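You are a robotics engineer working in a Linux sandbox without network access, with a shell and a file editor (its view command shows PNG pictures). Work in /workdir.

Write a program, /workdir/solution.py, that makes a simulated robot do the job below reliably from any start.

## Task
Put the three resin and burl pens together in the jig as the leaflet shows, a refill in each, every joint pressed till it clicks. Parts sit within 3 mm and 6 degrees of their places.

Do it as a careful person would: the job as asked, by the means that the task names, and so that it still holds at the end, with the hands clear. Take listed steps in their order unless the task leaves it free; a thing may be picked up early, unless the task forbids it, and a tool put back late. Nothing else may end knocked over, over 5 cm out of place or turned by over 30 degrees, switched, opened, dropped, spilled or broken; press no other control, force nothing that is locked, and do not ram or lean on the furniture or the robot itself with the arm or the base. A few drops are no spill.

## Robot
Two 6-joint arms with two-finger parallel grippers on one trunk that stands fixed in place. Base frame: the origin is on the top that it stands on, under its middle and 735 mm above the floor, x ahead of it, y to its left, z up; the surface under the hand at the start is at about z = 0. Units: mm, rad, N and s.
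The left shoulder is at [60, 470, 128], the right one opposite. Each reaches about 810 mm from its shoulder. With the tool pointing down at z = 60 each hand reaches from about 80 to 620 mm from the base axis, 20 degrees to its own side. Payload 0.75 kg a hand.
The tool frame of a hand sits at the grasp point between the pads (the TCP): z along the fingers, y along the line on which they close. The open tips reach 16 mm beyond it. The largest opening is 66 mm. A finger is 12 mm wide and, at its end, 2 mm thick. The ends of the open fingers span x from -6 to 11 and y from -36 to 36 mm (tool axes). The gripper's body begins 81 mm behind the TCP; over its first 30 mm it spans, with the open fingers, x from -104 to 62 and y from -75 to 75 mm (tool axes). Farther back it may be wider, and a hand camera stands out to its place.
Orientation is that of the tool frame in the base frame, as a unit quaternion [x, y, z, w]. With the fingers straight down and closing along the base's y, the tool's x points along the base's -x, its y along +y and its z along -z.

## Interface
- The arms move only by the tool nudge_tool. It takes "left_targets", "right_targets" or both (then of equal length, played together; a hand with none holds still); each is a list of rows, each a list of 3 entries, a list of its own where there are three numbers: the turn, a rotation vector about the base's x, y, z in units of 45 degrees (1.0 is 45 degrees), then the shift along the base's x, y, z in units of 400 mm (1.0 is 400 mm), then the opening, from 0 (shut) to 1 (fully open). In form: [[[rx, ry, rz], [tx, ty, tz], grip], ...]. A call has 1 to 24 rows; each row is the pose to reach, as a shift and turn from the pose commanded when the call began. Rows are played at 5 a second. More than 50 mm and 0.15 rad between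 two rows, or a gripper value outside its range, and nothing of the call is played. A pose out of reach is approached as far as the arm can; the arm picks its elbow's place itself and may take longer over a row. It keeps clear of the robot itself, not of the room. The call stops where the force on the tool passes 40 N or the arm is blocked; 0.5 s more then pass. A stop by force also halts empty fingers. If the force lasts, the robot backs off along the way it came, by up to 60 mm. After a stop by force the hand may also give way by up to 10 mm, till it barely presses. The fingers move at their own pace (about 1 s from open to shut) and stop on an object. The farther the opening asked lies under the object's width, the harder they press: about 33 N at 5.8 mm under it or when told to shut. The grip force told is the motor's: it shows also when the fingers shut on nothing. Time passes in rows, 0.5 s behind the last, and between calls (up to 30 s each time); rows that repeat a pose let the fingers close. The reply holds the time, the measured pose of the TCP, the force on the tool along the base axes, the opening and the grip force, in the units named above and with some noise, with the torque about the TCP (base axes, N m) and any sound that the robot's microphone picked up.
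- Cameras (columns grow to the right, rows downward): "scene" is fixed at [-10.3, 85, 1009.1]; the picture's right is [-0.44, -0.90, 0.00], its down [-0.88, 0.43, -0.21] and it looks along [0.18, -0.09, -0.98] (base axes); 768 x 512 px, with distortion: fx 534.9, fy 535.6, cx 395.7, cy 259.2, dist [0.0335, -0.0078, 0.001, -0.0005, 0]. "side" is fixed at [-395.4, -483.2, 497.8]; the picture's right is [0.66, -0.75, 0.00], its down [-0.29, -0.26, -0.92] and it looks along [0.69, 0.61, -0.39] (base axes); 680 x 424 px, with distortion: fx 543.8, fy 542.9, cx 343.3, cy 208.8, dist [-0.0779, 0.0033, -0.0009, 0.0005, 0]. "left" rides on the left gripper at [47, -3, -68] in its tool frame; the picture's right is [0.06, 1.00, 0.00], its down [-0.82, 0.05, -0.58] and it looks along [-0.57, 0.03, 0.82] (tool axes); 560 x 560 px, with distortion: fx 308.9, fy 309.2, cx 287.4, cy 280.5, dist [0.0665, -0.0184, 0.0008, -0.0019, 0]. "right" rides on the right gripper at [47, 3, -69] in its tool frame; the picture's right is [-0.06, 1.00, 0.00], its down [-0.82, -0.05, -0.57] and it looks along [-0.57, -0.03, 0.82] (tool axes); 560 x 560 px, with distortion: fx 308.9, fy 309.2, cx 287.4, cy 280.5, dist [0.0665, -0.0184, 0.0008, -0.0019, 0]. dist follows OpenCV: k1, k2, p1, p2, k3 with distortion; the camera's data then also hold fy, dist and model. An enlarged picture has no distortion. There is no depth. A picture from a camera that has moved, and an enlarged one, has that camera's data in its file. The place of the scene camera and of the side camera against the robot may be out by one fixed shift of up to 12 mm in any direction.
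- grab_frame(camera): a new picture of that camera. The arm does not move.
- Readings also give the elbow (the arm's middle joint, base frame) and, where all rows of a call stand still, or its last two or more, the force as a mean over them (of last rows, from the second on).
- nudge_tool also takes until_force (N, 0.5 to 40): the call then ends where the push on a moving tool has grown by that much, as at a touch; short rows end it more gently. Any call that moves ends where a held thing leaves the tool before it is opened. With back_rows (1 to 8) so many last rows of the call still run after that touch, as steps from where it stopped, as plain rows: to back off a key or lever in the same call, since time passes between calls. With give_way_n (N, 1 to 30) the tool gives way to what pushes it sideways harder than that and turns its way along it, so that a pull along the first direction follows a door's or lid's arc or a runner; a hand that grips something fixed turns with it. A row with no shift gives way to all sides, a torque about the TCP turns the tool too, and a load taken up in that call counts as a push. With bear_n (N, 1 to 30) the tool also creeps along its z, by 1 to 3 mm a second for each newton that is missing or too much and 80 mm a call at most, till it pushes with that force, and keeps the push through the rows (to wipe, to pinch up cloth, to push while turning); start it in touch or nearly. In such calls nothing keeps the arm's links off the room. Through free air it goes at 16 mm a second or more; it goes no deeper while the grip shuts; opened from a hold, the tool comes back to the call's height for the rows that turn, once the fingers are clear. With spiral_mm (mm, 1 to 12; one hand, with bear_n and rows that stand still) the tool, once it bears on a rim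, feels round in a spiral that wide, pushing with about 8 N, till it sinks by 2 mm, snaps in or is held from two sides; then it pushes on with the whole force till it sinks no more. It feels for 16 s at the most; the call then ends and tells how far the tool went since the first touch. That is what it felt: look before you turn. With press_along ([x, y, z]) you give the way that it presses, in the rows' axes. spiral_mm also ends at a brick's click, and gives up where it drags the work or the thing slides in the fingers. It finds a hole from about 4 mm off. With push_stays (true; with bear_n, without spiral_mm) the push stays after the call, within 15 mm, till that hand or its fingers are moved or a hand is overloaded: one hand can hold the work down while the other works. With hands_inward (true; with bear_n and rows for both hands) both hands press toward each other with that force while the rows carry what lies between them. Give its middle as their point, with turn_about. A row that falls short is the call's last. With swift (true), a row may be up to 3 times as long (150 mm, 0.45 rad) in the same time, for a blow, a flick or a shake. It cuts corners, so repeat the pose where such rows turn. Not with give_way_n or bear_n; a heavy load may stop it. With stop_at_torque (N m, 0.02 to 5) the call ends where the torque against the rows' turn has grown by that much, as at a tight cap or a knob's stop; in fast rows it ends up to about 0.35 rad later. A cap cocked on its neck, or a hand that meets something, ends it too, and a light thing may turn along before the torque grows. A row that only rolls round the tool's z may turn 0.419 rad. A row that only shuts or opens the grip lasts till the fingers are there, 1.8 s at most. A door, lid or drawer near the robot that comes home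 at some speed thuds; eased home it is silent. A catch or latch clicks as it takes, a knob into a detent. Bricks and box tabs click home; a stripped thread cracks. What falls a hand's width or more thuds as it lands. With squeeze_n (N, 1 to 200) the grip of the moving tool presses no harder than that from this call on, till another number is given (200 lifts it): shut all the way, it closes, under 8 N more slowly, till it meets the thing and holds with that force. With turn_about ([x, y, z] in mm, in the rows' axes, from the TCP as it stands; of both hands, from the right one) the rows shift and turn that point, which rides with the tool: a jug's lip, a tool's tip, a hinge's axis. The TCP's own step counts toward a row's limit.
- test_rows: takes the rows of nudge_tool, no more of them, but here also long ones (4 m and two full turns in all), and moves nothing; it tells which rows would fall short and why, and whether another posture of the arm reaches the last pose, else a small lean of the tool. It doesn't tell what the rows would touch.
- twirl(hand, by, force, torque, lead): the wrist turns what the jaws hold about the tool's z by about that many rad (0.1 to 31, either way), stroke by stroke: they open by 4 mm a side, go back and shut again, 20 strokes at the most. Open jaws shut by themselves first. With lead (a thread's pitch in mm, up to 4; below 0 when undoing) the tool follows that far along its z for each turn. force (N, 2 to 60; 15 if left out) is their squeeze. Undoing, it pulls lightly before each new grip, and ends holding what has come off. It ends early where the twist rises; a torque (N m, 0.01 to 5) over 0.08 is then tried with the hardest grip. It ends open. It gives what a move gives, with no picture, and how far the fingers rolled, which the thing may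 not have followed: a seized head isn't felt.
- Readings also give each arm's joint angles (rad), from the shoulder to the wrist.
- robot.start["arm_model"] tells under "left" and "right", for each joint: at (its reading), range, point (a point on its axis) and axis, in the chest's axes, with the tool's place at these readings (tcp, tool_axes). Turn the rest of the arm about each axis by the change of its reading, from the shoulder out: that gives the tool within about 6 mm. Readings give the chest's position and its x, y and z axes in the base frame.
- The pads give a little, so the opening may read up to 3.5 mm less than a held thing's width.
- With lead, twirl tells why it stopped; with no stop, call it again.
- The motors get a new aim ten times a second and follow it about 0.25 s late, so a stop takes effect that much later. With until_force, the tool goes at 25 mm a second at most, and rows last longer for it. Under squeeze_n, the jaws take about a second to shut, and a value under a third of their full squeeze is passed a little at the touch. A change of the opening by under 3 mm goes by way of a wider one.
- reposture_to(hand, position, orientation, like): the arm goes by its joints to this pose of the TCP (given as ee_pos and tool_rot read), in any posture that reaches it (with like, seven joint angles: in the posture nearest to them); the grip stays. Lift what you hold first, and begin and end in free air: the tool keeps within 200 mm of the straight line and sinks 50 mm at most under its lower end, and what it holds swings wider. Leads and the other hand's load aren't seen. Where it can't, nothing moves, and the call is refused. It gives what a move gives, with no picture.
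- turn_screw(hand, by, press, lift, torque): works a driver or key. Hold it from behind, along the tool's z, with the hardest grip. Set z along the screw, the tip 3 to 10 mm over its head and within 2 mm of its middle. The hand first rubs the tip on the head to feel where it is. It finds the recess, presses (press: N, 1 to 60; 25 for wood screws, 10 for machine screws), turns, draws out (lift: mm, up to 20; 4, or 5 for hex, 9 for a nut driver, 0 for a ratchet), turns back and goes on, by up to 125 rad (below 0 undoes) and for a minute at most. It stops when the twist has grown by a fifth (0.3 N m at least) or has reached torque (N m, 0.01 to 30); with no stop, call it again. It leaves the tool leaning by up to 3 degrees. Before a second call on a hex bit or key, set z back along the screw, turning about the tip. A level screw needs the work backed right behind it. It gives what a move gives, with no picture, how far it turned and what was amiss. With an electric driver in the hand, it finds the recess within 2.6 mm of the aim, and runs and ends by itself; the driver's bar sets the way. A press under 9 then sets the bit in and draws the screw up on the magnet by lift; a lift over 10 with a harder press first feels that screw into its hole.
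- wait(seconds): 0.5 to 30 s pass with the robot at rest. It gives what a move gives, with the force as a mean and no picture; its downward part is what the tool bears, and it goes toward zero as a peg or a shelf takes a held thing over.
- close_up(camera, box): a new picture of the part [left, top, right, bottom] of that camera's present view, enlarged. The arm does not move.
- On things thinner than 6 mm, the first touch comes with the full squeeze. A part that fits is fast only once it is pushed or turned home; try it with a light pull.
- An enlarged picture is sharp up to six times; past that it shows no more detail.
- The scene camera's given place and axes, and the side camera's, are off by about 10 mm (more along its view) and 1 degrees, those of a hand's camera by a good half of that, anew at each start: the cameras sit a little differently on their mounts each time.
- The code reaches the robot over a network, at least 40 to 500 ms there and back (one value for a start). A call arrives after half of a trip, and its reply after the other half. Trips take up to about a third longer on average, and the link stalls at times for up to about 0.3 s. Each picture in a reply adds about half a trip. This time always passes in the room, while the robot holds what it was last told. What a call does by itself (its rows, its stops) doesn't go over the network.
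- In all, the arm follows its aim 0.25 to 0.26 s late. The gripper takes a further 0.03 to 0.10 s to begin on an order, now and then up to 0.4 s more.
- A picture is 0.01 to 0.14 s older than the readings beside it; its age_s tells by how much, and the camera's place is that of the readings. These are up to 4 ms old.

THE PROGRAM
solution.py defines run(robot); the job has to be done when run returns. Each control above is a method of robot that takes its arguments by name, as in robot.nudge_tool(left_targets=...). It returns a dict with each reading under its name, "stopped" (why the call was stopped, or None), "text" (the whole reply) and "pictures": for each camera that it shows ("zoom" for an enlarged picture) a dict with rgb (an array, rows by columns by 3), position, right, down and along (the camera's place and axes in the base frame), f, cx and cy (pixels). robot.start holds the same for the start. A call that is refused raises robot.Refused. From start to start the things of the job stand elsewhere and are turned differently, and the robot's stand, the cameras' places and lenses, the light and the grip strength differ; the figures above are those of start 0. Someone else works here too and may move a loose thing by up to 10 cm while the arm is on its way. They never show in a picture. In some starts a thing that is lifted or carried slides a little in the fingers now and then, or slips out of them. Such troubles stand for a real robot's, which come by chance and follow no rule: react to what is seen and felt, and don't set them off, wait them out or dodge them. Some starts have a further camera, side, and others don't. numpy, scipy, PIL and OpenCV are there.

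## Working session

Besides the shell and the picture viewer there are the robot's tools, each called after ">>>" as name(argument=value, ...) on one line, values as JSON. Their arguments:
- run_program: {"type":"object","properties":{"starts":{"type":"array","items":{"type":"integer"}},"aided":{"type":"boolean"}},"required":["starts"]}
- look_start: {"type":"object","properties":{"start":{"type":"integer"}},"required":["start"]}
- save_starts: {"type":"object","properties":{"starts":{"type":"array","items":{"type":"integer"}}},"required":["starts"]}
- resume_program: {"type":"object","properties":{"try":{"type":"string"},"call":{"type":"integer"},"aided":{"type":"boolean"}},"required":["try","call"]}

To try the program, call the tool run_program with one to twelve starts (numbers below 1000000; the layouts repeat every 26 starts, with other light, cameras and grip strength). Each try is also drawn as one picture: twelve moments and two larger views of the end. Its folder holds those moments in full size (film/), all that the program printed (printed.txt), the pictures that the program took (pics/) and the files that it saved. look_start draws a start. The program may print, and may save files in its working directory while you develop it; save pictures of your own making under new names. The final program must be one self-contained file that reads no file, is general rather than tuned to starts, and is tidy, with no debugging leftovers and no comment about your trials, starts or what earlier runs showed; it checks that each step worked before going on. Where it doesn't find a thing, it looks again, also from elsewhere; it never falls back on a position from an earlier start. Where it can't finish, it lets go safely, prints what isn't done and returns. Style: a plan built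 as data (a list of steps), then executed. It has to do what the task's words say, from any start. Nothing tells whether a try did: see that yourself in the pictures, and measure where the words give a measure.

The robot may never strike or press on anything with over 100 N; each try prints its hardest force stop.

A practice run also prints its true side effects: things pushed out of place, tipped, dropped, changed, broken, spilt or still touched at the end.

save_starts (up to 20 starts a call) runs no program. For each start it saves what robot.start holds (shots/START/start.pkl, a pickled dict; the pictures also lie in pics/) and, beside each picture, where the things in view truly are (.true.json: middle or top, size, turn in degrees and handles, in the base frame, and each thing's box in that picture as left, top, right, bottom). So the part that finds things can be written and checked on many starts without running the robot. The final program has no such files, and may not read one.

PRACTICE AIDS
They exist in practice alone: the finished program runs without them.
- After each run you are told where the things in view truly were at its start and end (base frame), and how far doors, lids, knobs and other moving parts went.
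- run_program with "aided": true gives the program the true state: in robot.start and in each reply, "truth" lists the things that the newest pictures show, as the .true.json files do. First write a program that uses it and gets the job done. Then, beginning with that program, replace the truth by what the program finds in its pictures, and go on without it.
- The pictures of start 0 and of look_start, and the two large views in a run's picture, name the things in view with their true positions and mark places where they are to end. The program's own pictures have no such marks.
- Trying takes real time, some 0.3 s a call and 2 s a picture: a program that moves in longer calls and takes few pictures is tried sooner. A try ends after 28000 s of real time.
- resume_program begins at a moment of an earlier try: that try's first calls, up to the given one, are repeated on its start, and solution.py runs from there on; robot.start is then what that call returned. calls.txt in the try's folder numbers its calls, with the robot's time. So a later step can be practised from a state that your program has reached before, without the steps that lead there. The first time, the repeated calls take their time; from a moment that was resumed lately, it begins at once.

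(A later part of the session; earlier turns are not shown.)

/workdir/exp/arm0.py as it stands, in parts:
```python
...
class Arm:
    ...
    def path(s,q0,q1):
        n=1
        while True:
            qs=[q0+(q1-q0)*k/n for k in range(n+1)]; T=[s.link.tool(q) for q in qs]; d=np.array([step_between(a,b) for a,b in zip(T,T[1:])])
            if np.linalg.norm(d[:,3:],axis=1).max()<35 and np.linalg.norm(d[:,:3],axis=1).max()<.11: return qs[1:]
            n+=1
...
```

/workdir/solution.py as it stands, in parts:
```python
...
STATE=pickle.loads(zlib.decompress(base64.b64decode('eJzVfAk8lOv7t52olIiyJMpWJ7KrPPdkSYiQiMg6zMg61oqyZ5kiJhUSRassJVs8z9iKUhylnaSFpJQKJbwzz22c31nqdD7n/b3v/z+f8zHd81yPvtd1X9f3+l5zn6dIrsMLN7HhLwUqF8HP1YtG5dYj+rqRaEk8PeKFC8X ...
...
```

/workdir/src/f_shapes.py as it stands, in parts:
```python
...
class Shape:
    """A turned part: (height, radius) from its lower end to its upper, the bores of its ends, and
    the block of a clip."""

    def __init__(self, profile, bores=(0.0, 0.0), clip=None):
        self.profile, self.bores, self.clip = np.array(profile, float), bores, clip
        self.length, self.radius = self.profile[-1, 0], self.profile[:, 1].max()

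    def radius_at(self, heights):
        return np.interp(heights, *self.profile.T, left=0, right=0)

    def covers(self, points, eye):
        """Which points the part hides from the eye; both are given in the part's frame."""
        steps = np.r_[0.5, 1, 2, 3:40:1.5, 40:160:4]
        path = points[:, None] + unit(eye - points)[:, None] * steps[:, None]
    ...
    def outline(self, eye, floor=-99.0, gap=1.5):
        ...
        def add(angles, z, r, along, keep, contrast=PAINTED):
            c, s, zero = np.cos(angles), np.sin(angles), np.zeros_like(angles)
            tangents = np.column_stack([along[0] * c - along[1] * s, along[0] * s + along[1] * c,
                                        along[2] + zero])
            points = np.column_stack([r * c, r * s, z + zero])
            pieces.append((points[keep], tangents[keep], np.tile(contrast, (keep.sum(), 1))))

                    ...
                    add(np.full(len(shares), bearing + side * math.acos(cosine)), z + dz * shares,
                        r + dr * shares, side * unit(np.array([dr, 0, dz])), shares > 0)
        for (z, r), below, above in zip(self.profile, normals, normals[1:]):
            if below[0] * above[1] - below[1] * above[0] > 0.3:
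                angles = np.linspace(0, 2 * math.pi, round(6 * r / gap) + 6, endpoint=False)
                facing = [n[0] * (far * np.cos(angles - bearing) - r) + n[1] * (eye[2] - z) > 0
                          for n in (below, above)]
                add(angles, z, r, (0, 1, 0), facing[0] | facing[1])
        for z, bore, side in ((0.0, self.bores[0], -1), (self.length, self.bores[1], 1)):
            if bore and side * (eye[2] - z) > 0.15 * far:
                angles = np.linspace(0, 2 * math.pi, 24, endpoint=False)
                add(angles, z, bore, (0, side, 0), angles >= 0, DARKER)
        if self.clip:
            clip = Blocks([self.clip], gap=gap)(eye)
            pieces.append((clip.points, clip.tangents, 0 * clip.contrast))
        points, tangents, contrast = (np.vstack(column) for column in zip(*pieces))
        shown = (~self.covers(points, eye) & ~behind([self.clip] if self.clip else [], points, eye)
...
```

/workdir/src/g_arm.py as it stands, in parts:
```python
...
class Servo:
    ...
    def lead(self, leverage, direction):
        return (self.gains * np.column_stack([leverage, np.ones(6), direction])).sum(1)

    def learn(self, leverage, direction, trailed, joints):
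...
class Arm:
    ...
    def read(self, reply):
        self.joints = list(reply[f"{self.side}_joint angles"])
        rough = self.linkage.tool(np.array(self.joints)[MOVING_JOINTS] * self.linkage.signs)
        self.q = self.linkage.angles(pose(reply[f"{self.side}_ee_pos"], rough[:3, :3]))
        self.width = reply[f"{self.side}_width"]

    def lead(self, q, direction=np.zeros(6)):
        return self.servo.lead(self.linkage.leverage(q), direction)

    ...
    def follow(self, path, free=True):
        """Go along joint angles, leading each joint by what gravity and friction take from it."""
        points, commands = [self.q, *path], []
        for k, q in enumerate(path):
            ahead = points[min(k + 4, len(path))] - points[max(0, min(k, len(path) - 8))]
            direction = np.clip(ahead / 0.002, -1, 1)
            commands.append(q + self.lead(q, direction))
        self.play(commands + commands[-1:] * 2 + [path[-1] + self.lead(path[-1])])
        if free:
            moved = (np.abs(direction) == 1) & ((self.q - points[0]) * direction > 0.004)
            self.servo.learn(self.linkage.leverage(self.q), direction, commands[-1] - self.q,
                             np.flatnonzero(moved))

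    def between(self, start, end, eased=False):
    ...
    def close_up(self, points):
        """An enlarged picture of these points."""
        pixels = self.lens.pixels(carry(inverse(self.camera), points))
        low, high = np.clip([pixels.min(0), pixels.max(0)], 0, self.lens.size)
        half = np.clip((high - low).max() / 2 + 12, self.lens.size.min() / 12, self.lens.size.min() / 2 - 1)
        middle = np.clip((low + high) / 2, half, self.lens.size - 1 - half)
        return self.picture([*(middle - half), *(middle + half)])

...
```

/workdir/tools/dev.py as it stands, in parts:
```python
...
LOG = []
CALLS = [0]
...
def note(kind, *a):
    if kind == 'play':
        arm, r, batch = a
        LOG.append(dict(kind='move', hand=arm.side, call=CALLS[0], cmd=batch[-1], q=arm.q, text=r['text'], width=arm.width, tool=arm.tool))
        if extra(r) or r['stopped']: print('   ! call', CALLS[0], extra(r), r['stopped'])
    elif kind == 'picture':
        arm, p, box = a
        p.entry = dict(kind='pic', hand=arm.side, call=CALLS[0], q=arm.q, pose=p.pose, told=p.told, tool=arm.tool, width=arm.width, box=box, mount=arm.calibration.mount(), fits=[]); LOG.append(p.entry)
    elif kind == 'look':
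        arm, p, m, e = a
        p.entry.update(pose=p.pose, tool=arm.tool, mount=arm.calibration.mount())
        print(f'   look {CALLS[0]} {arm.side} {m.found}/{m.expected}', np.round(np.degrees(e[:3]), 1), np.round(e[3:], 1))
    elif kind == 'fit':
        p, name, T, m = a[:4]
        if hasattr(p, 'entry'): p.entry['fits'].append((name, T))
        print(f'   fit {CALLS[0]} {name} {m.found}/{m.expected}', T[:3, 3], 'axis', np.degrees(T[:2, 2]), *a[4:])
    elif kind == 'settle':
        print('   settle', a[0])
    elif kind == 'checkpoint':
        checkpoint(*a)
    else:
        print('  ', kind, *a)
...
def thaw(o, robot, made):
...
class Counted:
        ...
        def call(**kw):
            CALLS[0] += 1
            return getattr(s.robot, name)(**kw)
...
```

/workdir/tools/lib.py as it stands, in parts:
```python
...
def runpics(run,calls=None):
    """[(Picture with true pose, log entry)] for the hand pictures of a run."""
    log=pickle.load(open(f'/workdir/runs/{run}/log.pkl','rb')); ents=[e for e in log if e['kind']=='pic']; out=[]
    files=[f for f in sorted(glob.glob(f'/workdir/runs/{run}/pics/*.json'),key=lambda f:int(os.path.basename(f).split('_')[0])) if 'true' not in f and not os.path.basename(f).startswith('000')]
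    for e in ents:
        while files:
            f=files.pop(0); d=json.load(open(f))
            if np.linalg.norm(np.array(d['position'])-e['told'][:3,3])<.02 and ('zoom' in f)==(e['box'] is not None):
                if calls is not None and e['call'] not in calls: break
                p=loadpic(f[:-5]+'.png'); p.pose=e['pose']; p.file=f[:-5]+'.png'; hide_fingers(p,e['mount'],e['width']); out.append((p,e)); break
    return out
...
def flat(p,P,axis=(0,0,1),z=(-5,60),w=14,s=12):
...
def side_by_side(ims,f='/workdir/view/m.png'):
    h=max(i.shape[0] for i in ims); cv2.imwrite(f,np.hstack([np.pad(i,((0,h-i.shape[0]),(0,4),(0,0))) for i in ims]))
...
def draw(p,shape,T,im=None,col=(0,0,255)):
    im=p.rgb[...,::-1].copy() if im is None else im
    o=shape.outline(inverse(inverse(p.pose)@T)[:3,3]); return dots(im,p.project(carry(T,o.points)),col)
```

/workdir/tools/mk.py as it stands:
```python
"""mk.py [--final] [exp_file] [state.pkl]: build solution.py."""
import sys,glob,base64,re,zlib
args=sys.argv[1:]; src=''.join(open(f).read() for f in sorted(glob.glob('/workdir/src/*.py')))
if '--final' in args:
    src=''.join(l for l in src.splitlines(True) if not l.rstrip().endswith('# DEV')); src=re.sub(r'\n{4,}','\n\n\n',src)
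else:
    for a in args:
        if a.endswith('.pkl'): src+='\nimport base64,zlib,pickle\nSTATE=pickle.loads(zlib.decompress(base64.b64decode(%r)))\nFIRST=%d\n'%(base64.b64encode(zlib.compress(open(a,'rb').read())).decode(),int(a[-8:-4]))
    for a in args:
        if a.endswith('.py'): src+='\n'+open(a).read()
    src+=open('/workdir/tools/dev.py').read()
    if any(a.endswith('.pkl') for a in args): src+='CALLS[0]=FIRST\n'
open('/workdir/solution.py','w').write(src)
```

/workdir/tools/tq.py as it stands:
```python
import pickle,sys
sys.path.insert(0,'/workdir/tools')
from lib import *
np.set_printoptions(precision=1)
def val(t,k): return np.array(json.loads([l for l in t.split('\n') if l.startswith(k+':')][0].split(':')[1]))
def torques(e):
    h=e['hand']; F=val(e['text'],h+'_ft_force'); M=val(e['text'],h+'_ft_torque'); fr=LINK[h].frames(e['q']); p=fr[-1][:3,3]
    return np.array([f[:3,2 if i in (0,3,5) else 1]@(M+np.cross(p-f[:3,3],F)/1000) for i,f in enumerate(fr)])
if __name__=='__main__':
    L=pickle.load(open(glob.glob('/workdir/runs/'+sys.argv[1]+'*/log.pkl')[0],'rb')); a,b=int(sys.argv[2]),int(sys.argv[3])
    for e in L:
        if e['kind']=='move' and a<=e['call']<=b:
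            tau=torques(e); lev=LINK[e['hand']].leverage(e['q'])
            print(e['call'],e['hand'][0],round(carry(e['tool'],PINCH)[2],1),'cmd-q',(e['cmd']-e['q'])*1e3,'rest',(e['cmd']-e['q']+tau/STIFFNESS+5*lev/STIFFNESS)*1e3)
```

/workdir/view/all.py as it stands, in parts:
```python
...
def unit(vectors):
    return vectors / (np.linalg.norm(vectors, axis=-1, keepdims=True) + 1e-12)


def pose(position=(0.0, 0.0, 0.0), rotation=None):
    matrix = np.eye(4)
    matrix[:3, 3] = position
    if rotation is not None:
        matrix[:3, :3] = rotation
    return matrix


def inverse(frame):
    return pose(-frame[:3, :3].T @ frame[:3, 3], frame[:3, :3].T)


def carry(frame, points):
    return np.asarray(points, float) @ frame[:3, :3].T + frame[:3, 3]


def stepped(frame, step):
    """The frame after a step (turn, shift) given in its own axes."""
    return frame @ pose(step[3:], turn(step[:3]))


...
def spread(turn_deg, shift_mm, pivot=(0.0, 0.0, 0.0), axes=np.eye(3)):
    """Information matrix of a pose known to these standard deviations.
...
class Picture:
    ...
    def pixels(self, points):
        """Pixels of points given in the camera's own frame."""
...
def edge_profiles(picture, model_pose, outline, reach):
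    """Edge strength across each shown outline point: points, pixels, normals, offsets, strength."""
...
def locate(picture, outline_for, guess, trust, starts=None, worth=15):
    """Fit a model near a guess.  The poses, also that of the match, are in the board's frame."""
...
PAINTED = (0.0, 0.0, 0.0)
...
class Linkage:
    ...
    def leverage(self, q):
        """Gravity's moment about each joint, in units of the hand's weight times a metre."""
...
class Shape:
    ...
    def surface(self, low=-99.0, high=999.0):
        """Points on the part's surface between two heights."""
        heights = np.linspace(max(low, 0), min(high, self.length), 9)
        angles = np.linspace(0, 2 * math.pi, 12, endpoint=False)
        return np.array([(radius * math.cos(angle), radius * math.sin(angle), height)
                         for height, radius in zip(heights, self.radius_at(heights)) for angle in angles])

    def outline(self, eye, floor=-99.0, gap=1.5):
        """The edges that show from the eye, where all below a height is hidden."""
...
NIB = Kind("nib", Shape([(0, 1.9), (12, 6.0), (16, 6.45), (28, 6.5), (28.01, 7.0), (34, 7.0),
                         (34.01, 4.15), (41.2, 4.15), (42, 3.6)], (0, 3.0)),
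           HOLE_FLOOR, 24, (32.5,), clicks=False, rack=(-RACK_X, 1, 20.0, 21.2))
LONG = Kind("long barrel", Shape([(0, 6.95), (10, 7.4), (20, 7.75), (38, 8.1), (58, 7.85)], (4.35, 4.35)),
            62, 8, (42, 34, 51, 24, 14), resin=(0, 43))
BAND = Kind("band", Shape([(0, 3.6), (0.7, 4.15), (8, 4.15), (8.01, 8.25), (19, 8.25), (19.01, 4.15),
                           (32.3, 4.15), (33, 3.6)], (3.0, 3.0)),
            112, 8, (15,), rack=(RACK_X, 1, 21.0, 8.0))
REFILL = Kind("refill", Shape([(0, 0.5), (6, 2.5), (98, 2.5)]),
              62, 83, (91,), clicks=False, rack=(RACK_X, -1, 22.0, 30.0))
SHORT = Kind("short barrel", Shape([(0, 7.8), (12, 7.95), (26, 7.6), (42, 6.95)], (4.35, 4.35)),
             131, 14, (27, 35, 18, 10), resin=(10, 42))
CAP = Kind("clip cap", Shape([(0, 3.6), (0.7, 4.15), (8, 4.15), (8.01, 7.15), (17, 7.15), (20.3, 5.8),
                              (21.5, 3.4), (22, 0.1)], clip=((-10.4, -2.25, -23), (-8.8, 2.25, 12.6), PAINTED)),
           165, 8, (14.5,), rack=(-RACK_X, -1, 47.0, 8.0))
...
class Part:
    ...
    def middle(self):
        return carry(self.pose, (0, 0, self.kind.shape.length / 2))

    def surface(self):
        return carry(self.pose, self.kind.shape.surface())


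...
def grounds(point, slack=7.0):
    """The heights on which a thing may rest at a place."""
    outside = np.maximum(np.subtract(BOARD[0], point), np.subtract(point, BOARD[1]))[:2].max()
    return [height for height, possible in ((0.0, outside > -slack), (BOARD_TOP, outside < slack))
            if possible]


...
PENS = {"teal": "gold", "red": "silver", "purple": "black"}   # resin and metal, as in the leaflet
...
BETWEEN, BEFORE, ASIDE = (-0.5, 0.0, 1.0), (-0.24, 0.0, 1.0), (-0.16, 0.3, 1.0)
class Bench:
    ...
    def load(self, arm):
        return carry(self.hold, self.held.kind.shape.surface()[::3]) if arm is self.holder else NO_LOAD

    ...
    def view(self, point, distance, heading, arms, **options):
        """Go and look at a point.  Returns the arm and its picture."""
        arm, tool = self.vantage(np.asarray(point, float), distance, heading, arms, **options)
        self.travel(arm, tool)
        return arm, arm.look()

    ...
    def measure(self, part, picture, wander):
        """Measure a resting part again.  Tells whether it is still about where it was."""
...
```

```bash
cd /workdir && python3 - <<'E'
import pickle,sys
sys.path.insert(0,'/workdir/tools')
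from lib import *
from tq import val
L=pickle.load(open('/workdir/runs/024_start0/log.pkl','rb'))
J=np.array([val(e['text'],'left_joint angles') for e in L if e['kind']=='move']); P=np.array([val(e['text'],'left_ee_pos') for e in L if e['kind']=='move']); R=np.array([val(e['text'],'left_tool_rot') for e in L if e['kind']=='move'])
print(J.std(0)*1e3,P.std(0),R.std(0)*1e3)
pics={e['call']:(p,e) for p,e in runpics('021_start0',{372,376,402})}
ims=[]
for c,(p,e) in pics.items():
    m=locate(p,lambda eye:BAND.shape.outline(eye,8),pose((-18.6,0,112.1)),spread((1,1,.1),1.0))
    print(c,m.pose[:3,3],m.share,p.pose[:3,3])
    ims.append(flat(p,m.pose[:3,3],m.pose[:3,2],z=(0,45),w=11,s=20))
side_by_side(ims)
E
```

```text
[1.  0.5 0.  0.3 0.  0.3 0. ] [0.  0.  0.1] [0.  0.  0.3 0.5]
372 [-17.4  -0.5 112.4] 0.6901408450704225 [-140.3   70.   216.9]
376 [-18.6   0.3 112.8] 0.6076923076923076 [-142.1   70.2  215.7]
402 [-18.7   0.2 112.9] 0.552 [-140.5   71.   215. ]
```

View /workdir/view/m.png

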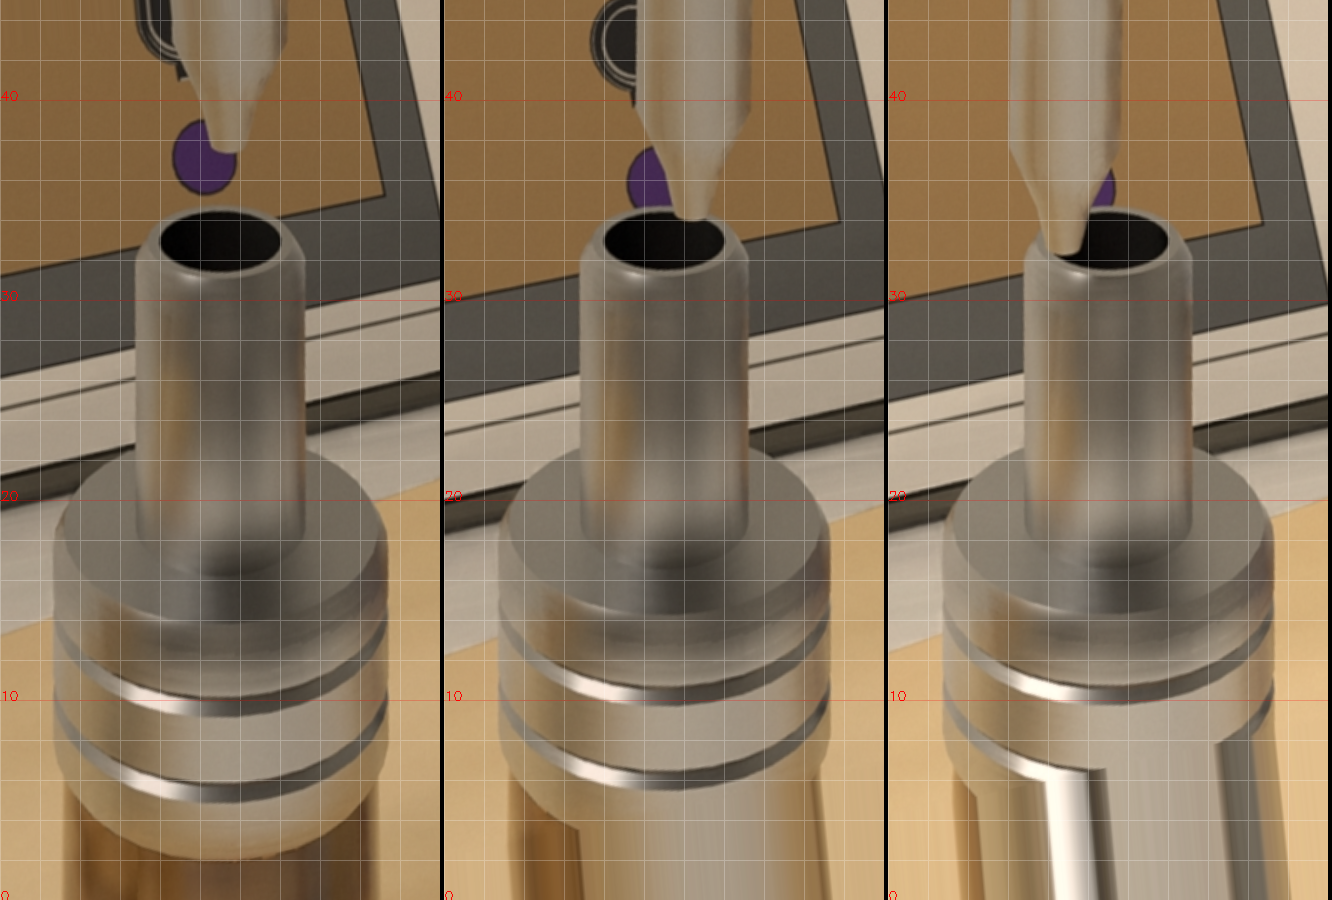

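```bash
cd /workdir && cat > exp/r3.py <<'E'
def run(robot):
    bench = thaw(STATE, robot, {})
    for kind, pens in ((NIB, ('teal','red')), (BAND, ('teal','red')), (LONG, ('teal','red')), (CAP, PENS), (SHORT, ('teal','red','purple')), (REFILL, ('teal',))):
        for pen in pens:
            part = bench.part(kind, pen)
            arms = [bench.arms[0 if part.middle[1] > 0 else 1]]
            s = np.sign(part.middle[1])
            for heading, tilt, dist in ((-60*s, 35, 150), (-100*s if kind is not CAP else 0, 5, 140)):
                try:
                    arm, picture = bench.view(part.middle, dist, heading, arms, sight=BEFORE, tilt=tilt)
                except Trouble as t:
                    print(t); continue
                bench.measure(part, arm.close_up(np.vstack([part.surface(), carry(part.pose, part.kind.shape.clip[:2]) if kind is CAP else part.middle])), 1.5)
E
python3 - <<'E'
s=open('/workdir/src/g_arm.py').read()
s=s.replace("""            self.servo.learn(self.linkage.leverage(self.q), direction, commands[-1] - self.q,
                             np.flatnonzero(moved))
""","""            note("learn", self, direction, commands[-1] - self.q, moved, self.lead(self.q, direction), points[0])  # DEV
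            self.servo.learn(self.linkage.leverage(self.q), direction, commands[-1] - self.q,
                             np.flatnonzero(moved))
""")
open('/workdir/src/g_arm.py','w').write(s)
s=open('/workdir/tools/dev.py').read()
s=s.replace("    elif kind == 'settle':","    elif kind == 'learn':\n        LOG.append(dict(kind='learn', hand=a[0].side, call=CALLS[0], q=a[0].q, direction=a[1], trailed=a[2], moved=a[3], predicted=a[4], start=a[5]))\n    elif kind == 'settle':")
open('/workdir/tools/dev.py','w').write(s)
E
python3 tools/mk.py exp/r3.py runs/018_start0/state_0028.pkl
```

```text
(no output)
```

>>> resume_program(try="018_start0", call=28)

```text
start 0: the program ran to its end; ended at 200 s after 84 calls; force stops 0; side effects: none; picture: runs/025_start0/film.png
truly, at the start (base frame, mm): gold nib middle [217.0, 185.0, 41.0], turned -90.0 degrees; ink refill middle [363.0, -136.0, 71.0], turned -90.0 degrees; silver nib middle [217.0, 237.0, 41.0], turned -90.0 degrees; ink refill middle [364.0, -188.0, 71.0], turned -90.0 degrees; black nib middle [217.0, 289.0, 41.0], turned -90.0 degrees; ink refill middle [364.0, -239.0, 71.0], turned -90.0 degrees; long teal barrel middle [118.0, 171.0, 29.0], turned -33.0 degrees; gold band middle [363.0, 289.0, 38.0], turned -90.0 degrees; short teal barrel middle [410.0, -177.0, 39.0], turned 100.0 degrees; gold clip cap middle [215.0, -187.0, 46.0], turned -90.0 degrees; long red barrel middle [422.0, 290.0, 47.0], turned 25.0 degrees; silver band middle [363.0, 185.0, 38.0], turned -90.0 degrees; short red barrel middle [279.0, -313.0, 21.0], turned 137.0 degrees; silver clip cap middle [215.0, -239.0, 46.0], turned -90.0 degrees; long purple barrel middle [167.0, 58.0, 29.0], turned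 -35.0 degrees; black band middle [363.0, 237.0, 38.0], turned -90.0 degrees
truly, at the end (base frame, mm): gold nib middle [217.0, 185.0, 41.0], turned -90.0 degrees; ink refill middle [363.0, -136.0, 71.0], turned -90.0 degrees; silver nib middle [217.0, 237.0, 41.0], turned -90.0 degrees; ink refill middle [364.0, -188.0, 71.0], turned -90.0 degrees; black nib middle [217.0, 289.0, 41.0], turned -90.0 degrees; ink refill middle [364.0, -239.0, 71.0], turned -90.0 degrees; long teal barrel middle [118.0, 171.0, 29.0], turned -33.0 degrees; gold band middle [363.0, 289.0, 38.0], turned -90.0 degrees; short teal barrel middle [410.0, -177.0, 39.0], turned 100.0 degrees; gold clip cap middle [215.0, -187.0, 46.0], turned -90.0 degrees; long red barrel middle [422.0, 290.0, 47.0], turned 25.0 degrees; silver band middle [363.0, 185.0, 38.0], turned -90.0 degrees; short red barrel middle [279.0, -313.0, 21.0], turned 137.0 degrees; silver clip cap middle [215.0, -239.0, 46.0], turned -90.0 degrees; long purple barrel middle [167.0, 58.0, 29.0], turned -35.0 degrees; black band middle [363.0, 237.0, 38.0], turned -90.0 degrees
```

```bash
cd /workdir && grep -v look runs/025_start0/out.txt | cut -c1-110
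```

```text
   fit 32 gold nib 101/128 [-72.6 159.8  20.3] axis [-0.2  0.1] moved [ 0.3 -0.2  0.3]
   fit 35 gold nib 116/139 [-72.9 159.8  20.4] axis [-0.   0.1] moved [-0.2 -0.   0.2]
   fit 38 silver nib 97/128 [-72.7 211.8  20.2] axis [-0.2  0.1] moved [ 0.2 -0.1  0.2]
   fit 41 silver nib 106/139 [-73.  211.6  20.4] axis [0.1 0.2] moved [-0.1 -0.   0.2]
   fit 44 gold band 92/144 [ 73.6 263.1  20.9] axis [-0.4  0.6] moved [ 0.4 -0.6 -0.1]
   fit 47 gold band 103/152 [ 73.1 262.6  20.9] axis [-0.2  2. ] moved [-0.4  0.3 -0. ]
   fit 50 silver band 79/144 [ 73.7 159.1  20.7] axis [-0.3  0.8] moved [ 0.5 -0.5 -0.3]
   fit 53 silver band 104/152 [ 73.1 158.7  20.8] axis [0. 2.] moved [-0.4  0.3  0. ]
   fit 56 teal long barrel 117/155 [-171.7  145.7    0.2] axis [ 0.2 -0.1] moved [ 0.5 -0.7 -0. ]
   fit 59 teal long barrel 114/153 [-171.9  145.9    0.2] axis [ 0.1 -0.2] moved [-0.3  0.1 -0. ]
   fit 62 red long barrel 115/155 [132.1 264.8  17.2] axis [ 0.3 -0.1] moved [-1.  -0.9 -0.8]
   fit 65 red long barrel 95/153 [131.8 264.7  17.2] axis [ 0.3 -0.1] moved [-0.3 -0.1  0. ]
   fit 70 gold clip cap 89/159 [ -73.3 -211.8   47.4] axis [ 0.1 -0.8] moved [-0.3 -0.1  0.4]
   fit 73 gold clip cap 93/164 [ -73.1 -211.9   47.6] axis [ 0.1 -0.1] moved [0.2 0.1 0.2]
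   fit 76 silver clip cap 73/159 [ -73.  -263.8   47.5] axis [-0.7 -1.5] moved [-0.3 -0.4  0.5]
   fit 79 silver clip cap 95/165 [ -72.8 -263.8   47.8] axis [-1.1 -0.2] moved [0.1 0.4 0.3]
   fit 82 black clip cap 78/159 [ -73.2 -159.7   47.1] axis [0.4 0.1] moved [-0.   0.3  0.1]
   fit 85 black clip cap 96/165 [ -73.1 -159.9   47.3] axis [0.1 0. ] moved [-0.1 -0.2  0.2]
   fit 89 teal short barrel 95/131 [ 120.2 -202.5   18.6] axis [ 0.1 -0.2] moved [-0.6 -0.8  0.5]
   fit 92 teal short barrel 104/131 [ 120.1 -202.4   19. ] axis [ 0.3 -0.3] moved [ 0.1 -0.   0.4]
   fit 96 red short barrel 80/130 [ -11.2 -338.1    1. ] axis [-0.1 -0.2] moved [-0.5 -0.6  0.9]
   fit 99 red short barrel 73/130 [ -11.3 -338.     1.2] axis [ 0.1 -0.3] moved [0.1 0.  0.2]
   fit 103 purple short barrel 96/132 [-171.8  -81.6    0.8] axis [-0.1 -0.2] moved [ 0.4 -0.9  0.7]
   fit 106 purple short barrel 70/130 [-171.9  -82.     1. ] axis [ 0.1 -0.2] moved [-0.1 -0.5  0.2]
   fit 109 teal refill 46/106 [  72.4 -160.6   22.1] axis [-0.1 -0.7] moved [-0.8 -1.8  0.1]
   fit 112 teal refill 61/106 [  73.5 -163.3   22.4] axis [-0.7  0.1] moved [ 0.1 -1.4  0.2]
```

```bash
cd /workdir && cat > tools/fl.py <<'E'
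"""fl.py run call... : rectified side views of the last fit in each picture"""
import sys; sys.path.insert(0,'/workdir/tools')
from lib import *
run=[os.path.basename(r) for r in glob.glob('/workdir/runs/'+sys.argv[1]+'*')][0]
calls=[int(a) for a in sys.argv[2:]]; ims=[]
for p,e in runpics(run,set(calls)):
    name,T=e['fits'][-1]; k=next(k for k in (NIB,LONG,BAND,REFILL,SHORT,CAP) if name.endswith(k.name))
    lo=-28 if k is CAP else -7; hi=k.shape.length+7
    ims.append(flat(p,T[:3,3],T[:3,2],z=(lo,hi),w=13,s=int(900/(hi-lo))))
    d=p.pose[:3,3]-carry(T,(0,0,k.shape.length/2)); print(e['call'],name,'elev',np.degrees(np.arctan2(d[2],np.hypot(*d[:2]))).round(),'az',np.degrees(np.arctan2(d[1],d[0])).round(),np.linalg.norm(d).round())
side_by_side(ims)
E
python3 tools/fl.py 025 70 76 82; cp view/m.png view/m1.png; python3 tools/fl.py 025 32 44 89 96
```

```text
70 gold clip cap elev 41.0 az -120.0 149.0
76 silver clip cap elev 41.0 az -120.0 150.0
82 black clip cap elev 42.0 az -120.0 149.0
32 gold nib elev 41.0 az 120.0 152.0
44 gold band elev 42.0 az 119.0 151.0
89 teal short barrel elev 42.0 az -70.0 150.0
96 red short barrel elev 66.0 az -120.0 149.0
```

View /workdir/view/m1.png

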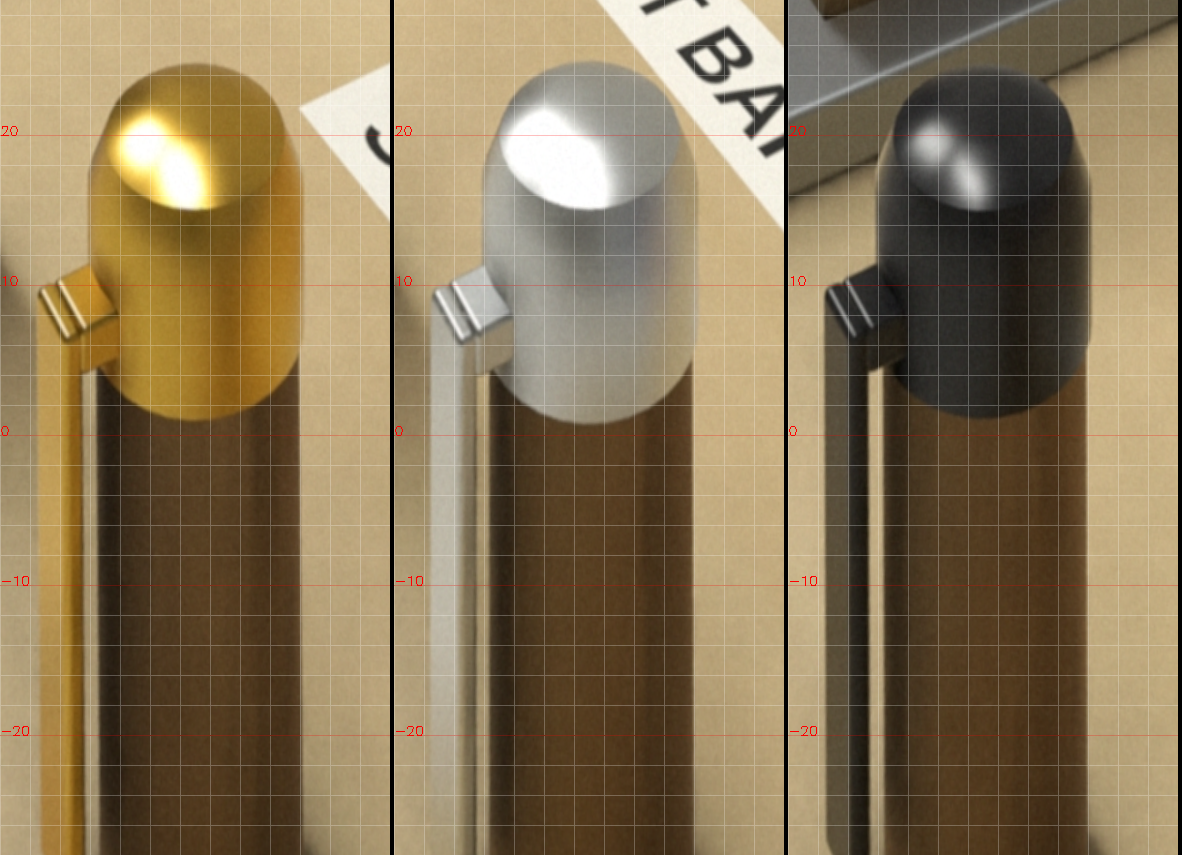

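View /workdir/view/m.png

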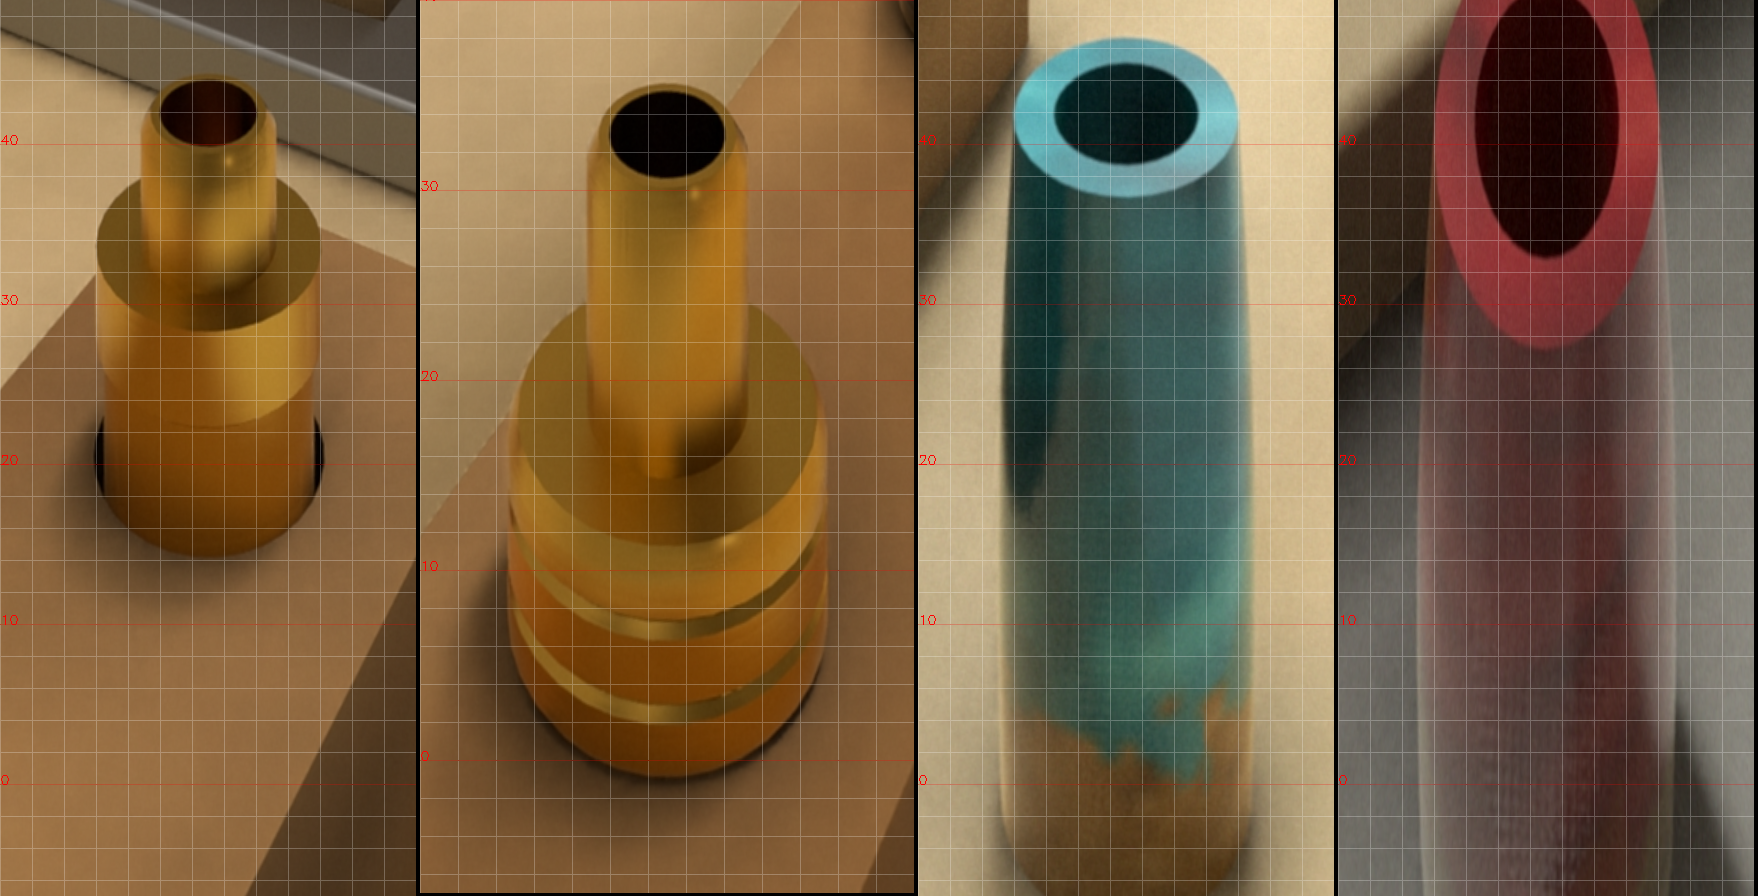

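```bash
cd /workdir && python3 - <<'E'
s=open('src/f_shapes.py').read()
s=s.replace('''    """A turned part: (height, radius) from its lower end to its upper, the bores of its ends, and
    the block of a clip."""

    def __init__(self, profile, bores=(0.0, 0.0), clip=None):
        self.profile, self.bores, self.clip = np.array(profile, float), bores, clip
''','''    """A turned part: (height, radius) from its lower end to its upper, the bores of its ends, the
    heights of lines round it, and the block of a clip."""

    def __init__(self, profile, bores=(0.0, 0.0), lines=(), clip=None):
        self.profile, self.bores, self.lines, self.clip = np.array(profile, float), bores, lines, clip
''')
s=s.replace('''        for z, bore, side in''','''        for z in self.lines:
            angles = bearing + np.linspace(-1.1, 1.1, 9)
            add(angles, z, self.radius_at(z), (0, 1, 0), far * np.cos(angles - bearing) > self.radius)
        for z, bore, side in''')
open('src/f_shapes.py','w').write(s)
E
cat > tools/shape.py <<'E'
import sys; sys.path.insert(0,'/workdir/tools')
from lib import *
from scipy.optimize import least_squares
from scipy.spatial import cKDTree
MODELS={
'band':(dict(z0=7.6,z1=19,r=8.35,rc=7.85,c=1.0,t=4.2,L=33.2,ct=1.3,rt=3.4,b=3.0,g1=10.9,g2=15.3,gw=.45),lambda p:Shape([(0,p['rt']),(p['ct'],p['t']),(p['z0'],p['t']),(p['z0']+.01,p['rc']),(p['z0']+p['c'],p['r']),(p['z1']-p['c'],p['r']),(p['z1'],p['rc']),(p['z1']+.01,p['t']),(p['L']-p['ct'],p['t']),(p['L'],p['rt'])],(p['b'],p['b']),[p['g1']-p['gw'],p['g1']+p['gw'],p['g2']-p['gw'],p['g2']+p['gw']]),21,8),
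'nib':(dict(r0=6.5,z0=28,r=7,z1=34,t=4.2,L=42,ct=1.2,rt=3.4,b=3.0),lambda p:Shape([(0,1.9),(12,6),(16,6.45),(p['z0'],p['r0']),(p['z0']+.01,p['r']),(p['z1'],p['r']),(p['z1']+.01,p['t']),(p['L']-p['ct'],p['t']),(p['L'],p['rt'])],(0,p['b'])),20,21.2),
'clip cap':(dict(z0=8,r0=7.15,r1=7.15,z1=17.5,z2=20.3,r2=6,cx0=-10.4,cx1=-8.8,cw=2.25,cz0=-23,cz1=12.6),lambda p:Shape([(0,3.4),(1.2,4.2),(p['z0'],4.2),(p['z0']+.01,p['r0']),(p['z1'],p['r1']),(p['z2'],p['r2'])],clip=((p['cx0'],-p['cw'],p['cz0']),(p['cx1'],p['cw'],p['cz1']),PAINTED)),47,8),
'short barrel':(dict(r0=7.75,r1=7.85,r2=7.65,r3=7,L=42,b=4.5),lambda p:Shape([(0,p['r0']),(14,p['r1']),(28,p['r2']),(p['L'],p['r3'])],(p['b'],p['b'])),None,-99),
'long barrel':(dict(r0=6.95,r1=7.5,r2=7.9,r3=8.1,r4=7.85,L=58,b=4.4),lambda p:Shape([(0,p['r0']),(14,p['r1']),(28,p['r2']),(43,p['r3']),(p['L'],p['r4'])],(p['b'],p['b'])),None,-99),
}
name=sys.argv[1]; P0,make,z0,floor=MODELS[name]; keys=list(P0); x0=np.array([P0[k] for k in keys],float)
data=[]
for run in ('025_start0','018_start0','019_start0','020_start0'):
    log=pickle.load(open(f'/workdir/runs/{run}/log.pkl','rb'))
    calls={e['call'] for e in log if e['kind']=='pic' and e['box'] is not None and len(e['fits'])==1 and e['fits'][0][0].endswith(name) and not e['fits'][0][0].startswith('held') and e['fits'][0][1][2,3]<50 and np.abs(e['fits'][0][1][:2,3]-(-19,0)).max()>20 and (abs(e['fits'][0][1][0,3]+19)>5 or abs(e['fits'][0][1][1,3])>100)}
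    for p,e in runpics(run,calls):
        T=e['fits'][0][1]; data.append([p,pose((*T[:2,3],z0 if z0 is not None else grounds(T[:3,3],0)[0])),np.zeros(6),run[:3]+':'+str(e['call'])])
SIG=np.r_[np.radians([.15,.15,1.0]),.8,.8,.35]
x=x0.copy()
for it,reach in enumerate((1.0,.6,.4,.3,.3)):
    sh=make(dict(zip(keys,x))); T=[]
    for d in data:
        p,G,s,_=d; sc=p.focal[0]/np.linalg.norm(G[:3,3]-p.pose[:3,3]); C=inverse(p.pose)@stepped(G,s)
        pts,px,ac,off,st=edge_profiles(p,C,sh.outline(inverse(C)[:3,3],floor,1.0),reach*sc)
        fav=np.minimum(st,.12+.25*st)*np.exp(-.7*(off/(reach*sc))**2); pk=(st[:,1:-1]>=st[:,:-2])&(st[:,1:-1]>=st[:,2:]); b=(fav[:,1:-1]*pk).argmax(1)+1
        ok=st[np.arange(len(b)),b]>.025; T.append(((px+ac*off[b,None])[ok],ac[ok],sc))
    def res1(sh,d,t,s):
        p,G=d[:2]; C=inverse(p.pose)@stepped(G,s); o=sh.outline(inverse(C)[:3,3],floor,.5)
        px=p.pixels(carry(C,o.points)); al=unit(p.pixels(carry(C,o.points+.05*o.tangents))-px); ac=np.c_[al[:,1],-al[:,0]]
        k=t[2]*1.5; i=cKDTree(np.c_[px,k*ac]).query(np.c_[t[0],k*t[1]])[1]
        return ((t[0]-px[i])*ac[i]).sum(1)/t[2]
    for gn in range(2):
        n=len(x); H=np.zeros((n+6*len(data),)*2); g=np.zeros(len(H)); H[:n,:n]+=np.eye(n)/.7**2; g[:n]-=(x-x0)/.7**2
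        sh=make(dict(zip(keys,x))); shs=[make(dict(zip(keys,x+.03*e))) for e in np.eye(n)]; shares=[]
        for j,(d,t) in enumerate(zip(data,T)):
            r=res1(sh,d,t,d[2]); J=np.c_[np.array([res1(q,d,t,d[2])-r for q in shs]).T/.03,np.array([(res1(sh,d,t,d[2]+SIG*.05*e)-r)/(SIG@e*.05) for e in np.eye(6)]).T]
            J[:,:n]=np.where(np.abs(J[:,:n])>2.2,0,J[:,:n]); w=.2/((reach/5)**2+r**2); ix=np.r_[:n,n+6*j:n+6*j+6]
            H[np.ix_(ix,ix)]+=J.T@(J*w[:,None]); g[ix]-=J.T@(w*r); H[ix[n:],ix[n:]]+=1/SIG**2; g[ix[n:]]-=d[2]/SIG**2; shares.append(np.mean(np.abs(r)<.12))
        dx=np.linalg.solve(H,g); x+=dx[:n]
        for j,d in enumerate(data): d[2]=d[2]+dx[n+6*j:n+6*j+6]
print(name,len(data),{k:round(v,2) for k,v in zip(keys,x.tolist())},'sd',np.sqrt(np.diag(np.linalg.inv(H))[:n]),'shares',np.round(shares,2),'dz',np.round([d[2][5] for d in data],1))
ims=[cv2.resize(draw(d[0],sh,stepped(d[1],d[2])),(480,480)) for d in data[:3]]; cv2.imwrite(f'/workdir/view/sh_{name[:4]}.png',np.hstack(ims))
E
for k in band nib "clip cap" "short barrel" "long barrel"; do python3 tools/shape.py "$k"; done; python3 -c "
import cv2,numpy as np
cv2.imwrite('/workdir/view/m.png',np.vstack([cv2.imread(f'/workdir/view/sh_{k}.png') for k in ('band','clip','shor')]))"
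```

```text
band 7 {'z0': 6.79, 'z1': 18.74, 'r': 8.35, 'rc': 7.82, 'c': 1.48, 't': 4.23, 'L': 32.83, 'ct': 1.44, 'rt': 3.61, 'b': 3.04, 'g1': 11.16, 'g2': 15.19, 'gw': 0.49} sd [0.09 0.06 0.01 0.01 0.05 0.01 0.06 0.07 0.01 0.01 0.07 0.07 0.02] shares [0.91 0.44 0.94 0.49 0.94 0.89 0.92] dz [-0.   0.  -0.1  0.   0.  -0.1  0.2]
nib 7 {'r0': 6.79, 'z0': 28.55, 'r': 7.02, 'z1': 34.14, 't': 4.26, 'L': 42.16, 'ct': 1.66, 'rt': 3.61, 'b': 3.05} sd [0.03 0.16 0.01 0.15 0.01 0.15 0.05 0.01 0.01] shares [0.9  0.81 0.93 0.86 0.89 0.87 0.91] dz [-0.1  0.  -0.2 -0.   0.4  0.3 -0.1]
clip cap 6 {'z0': 8.31, 'r0': 7.18, 'r1': 7.23, 'z1': 16.93, 'z2': 20.43, 'r2': 6.0, 'cx0': -10.65, 'cx1': -8.62, 'cw': 2.21, 'cz0': -22.75, 'cz1': 12.95} sd [0.14 0.02 0.01 0.14 0.12 0.01 0.04 0.06 0.01 0.22 0.16] shares [0.89 0.87 0.88 0.91 0.8  0.9 ] dz [-0.1  0.   0.1  0.2 -0.2 -0. ]
short barrel 7 {'r0': 7.81, 'r1': 8.09, 'r2': 7.82, 'r3': 7.0, 'L': 42.1, 'b': 4.52} sd [0.02 0.02 0.02 0.01 0.06 0.01] shares [0.86 0.83 0.99 1.   0.9  0.97 0.71] dz [ 0.1 -0.1  0.4  0.2  0.1  0.1 -0.5]
long barrel 7 {'r0': 6.96, 'r1': 7.59, 'r2': 8.0, 'r3': 8.05, 'r4': 7.77, 'L': 58.23, 'b': 4.52} sd [0.02 0.02 0.01 0.01 0.01 0.07 0.01] shares [0.76 0.97 0.75 0.88 0.98 0.94 0.97] dz [-0.   0.4 -0.9 -0.3  0.6 -0.3  0.3]
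```

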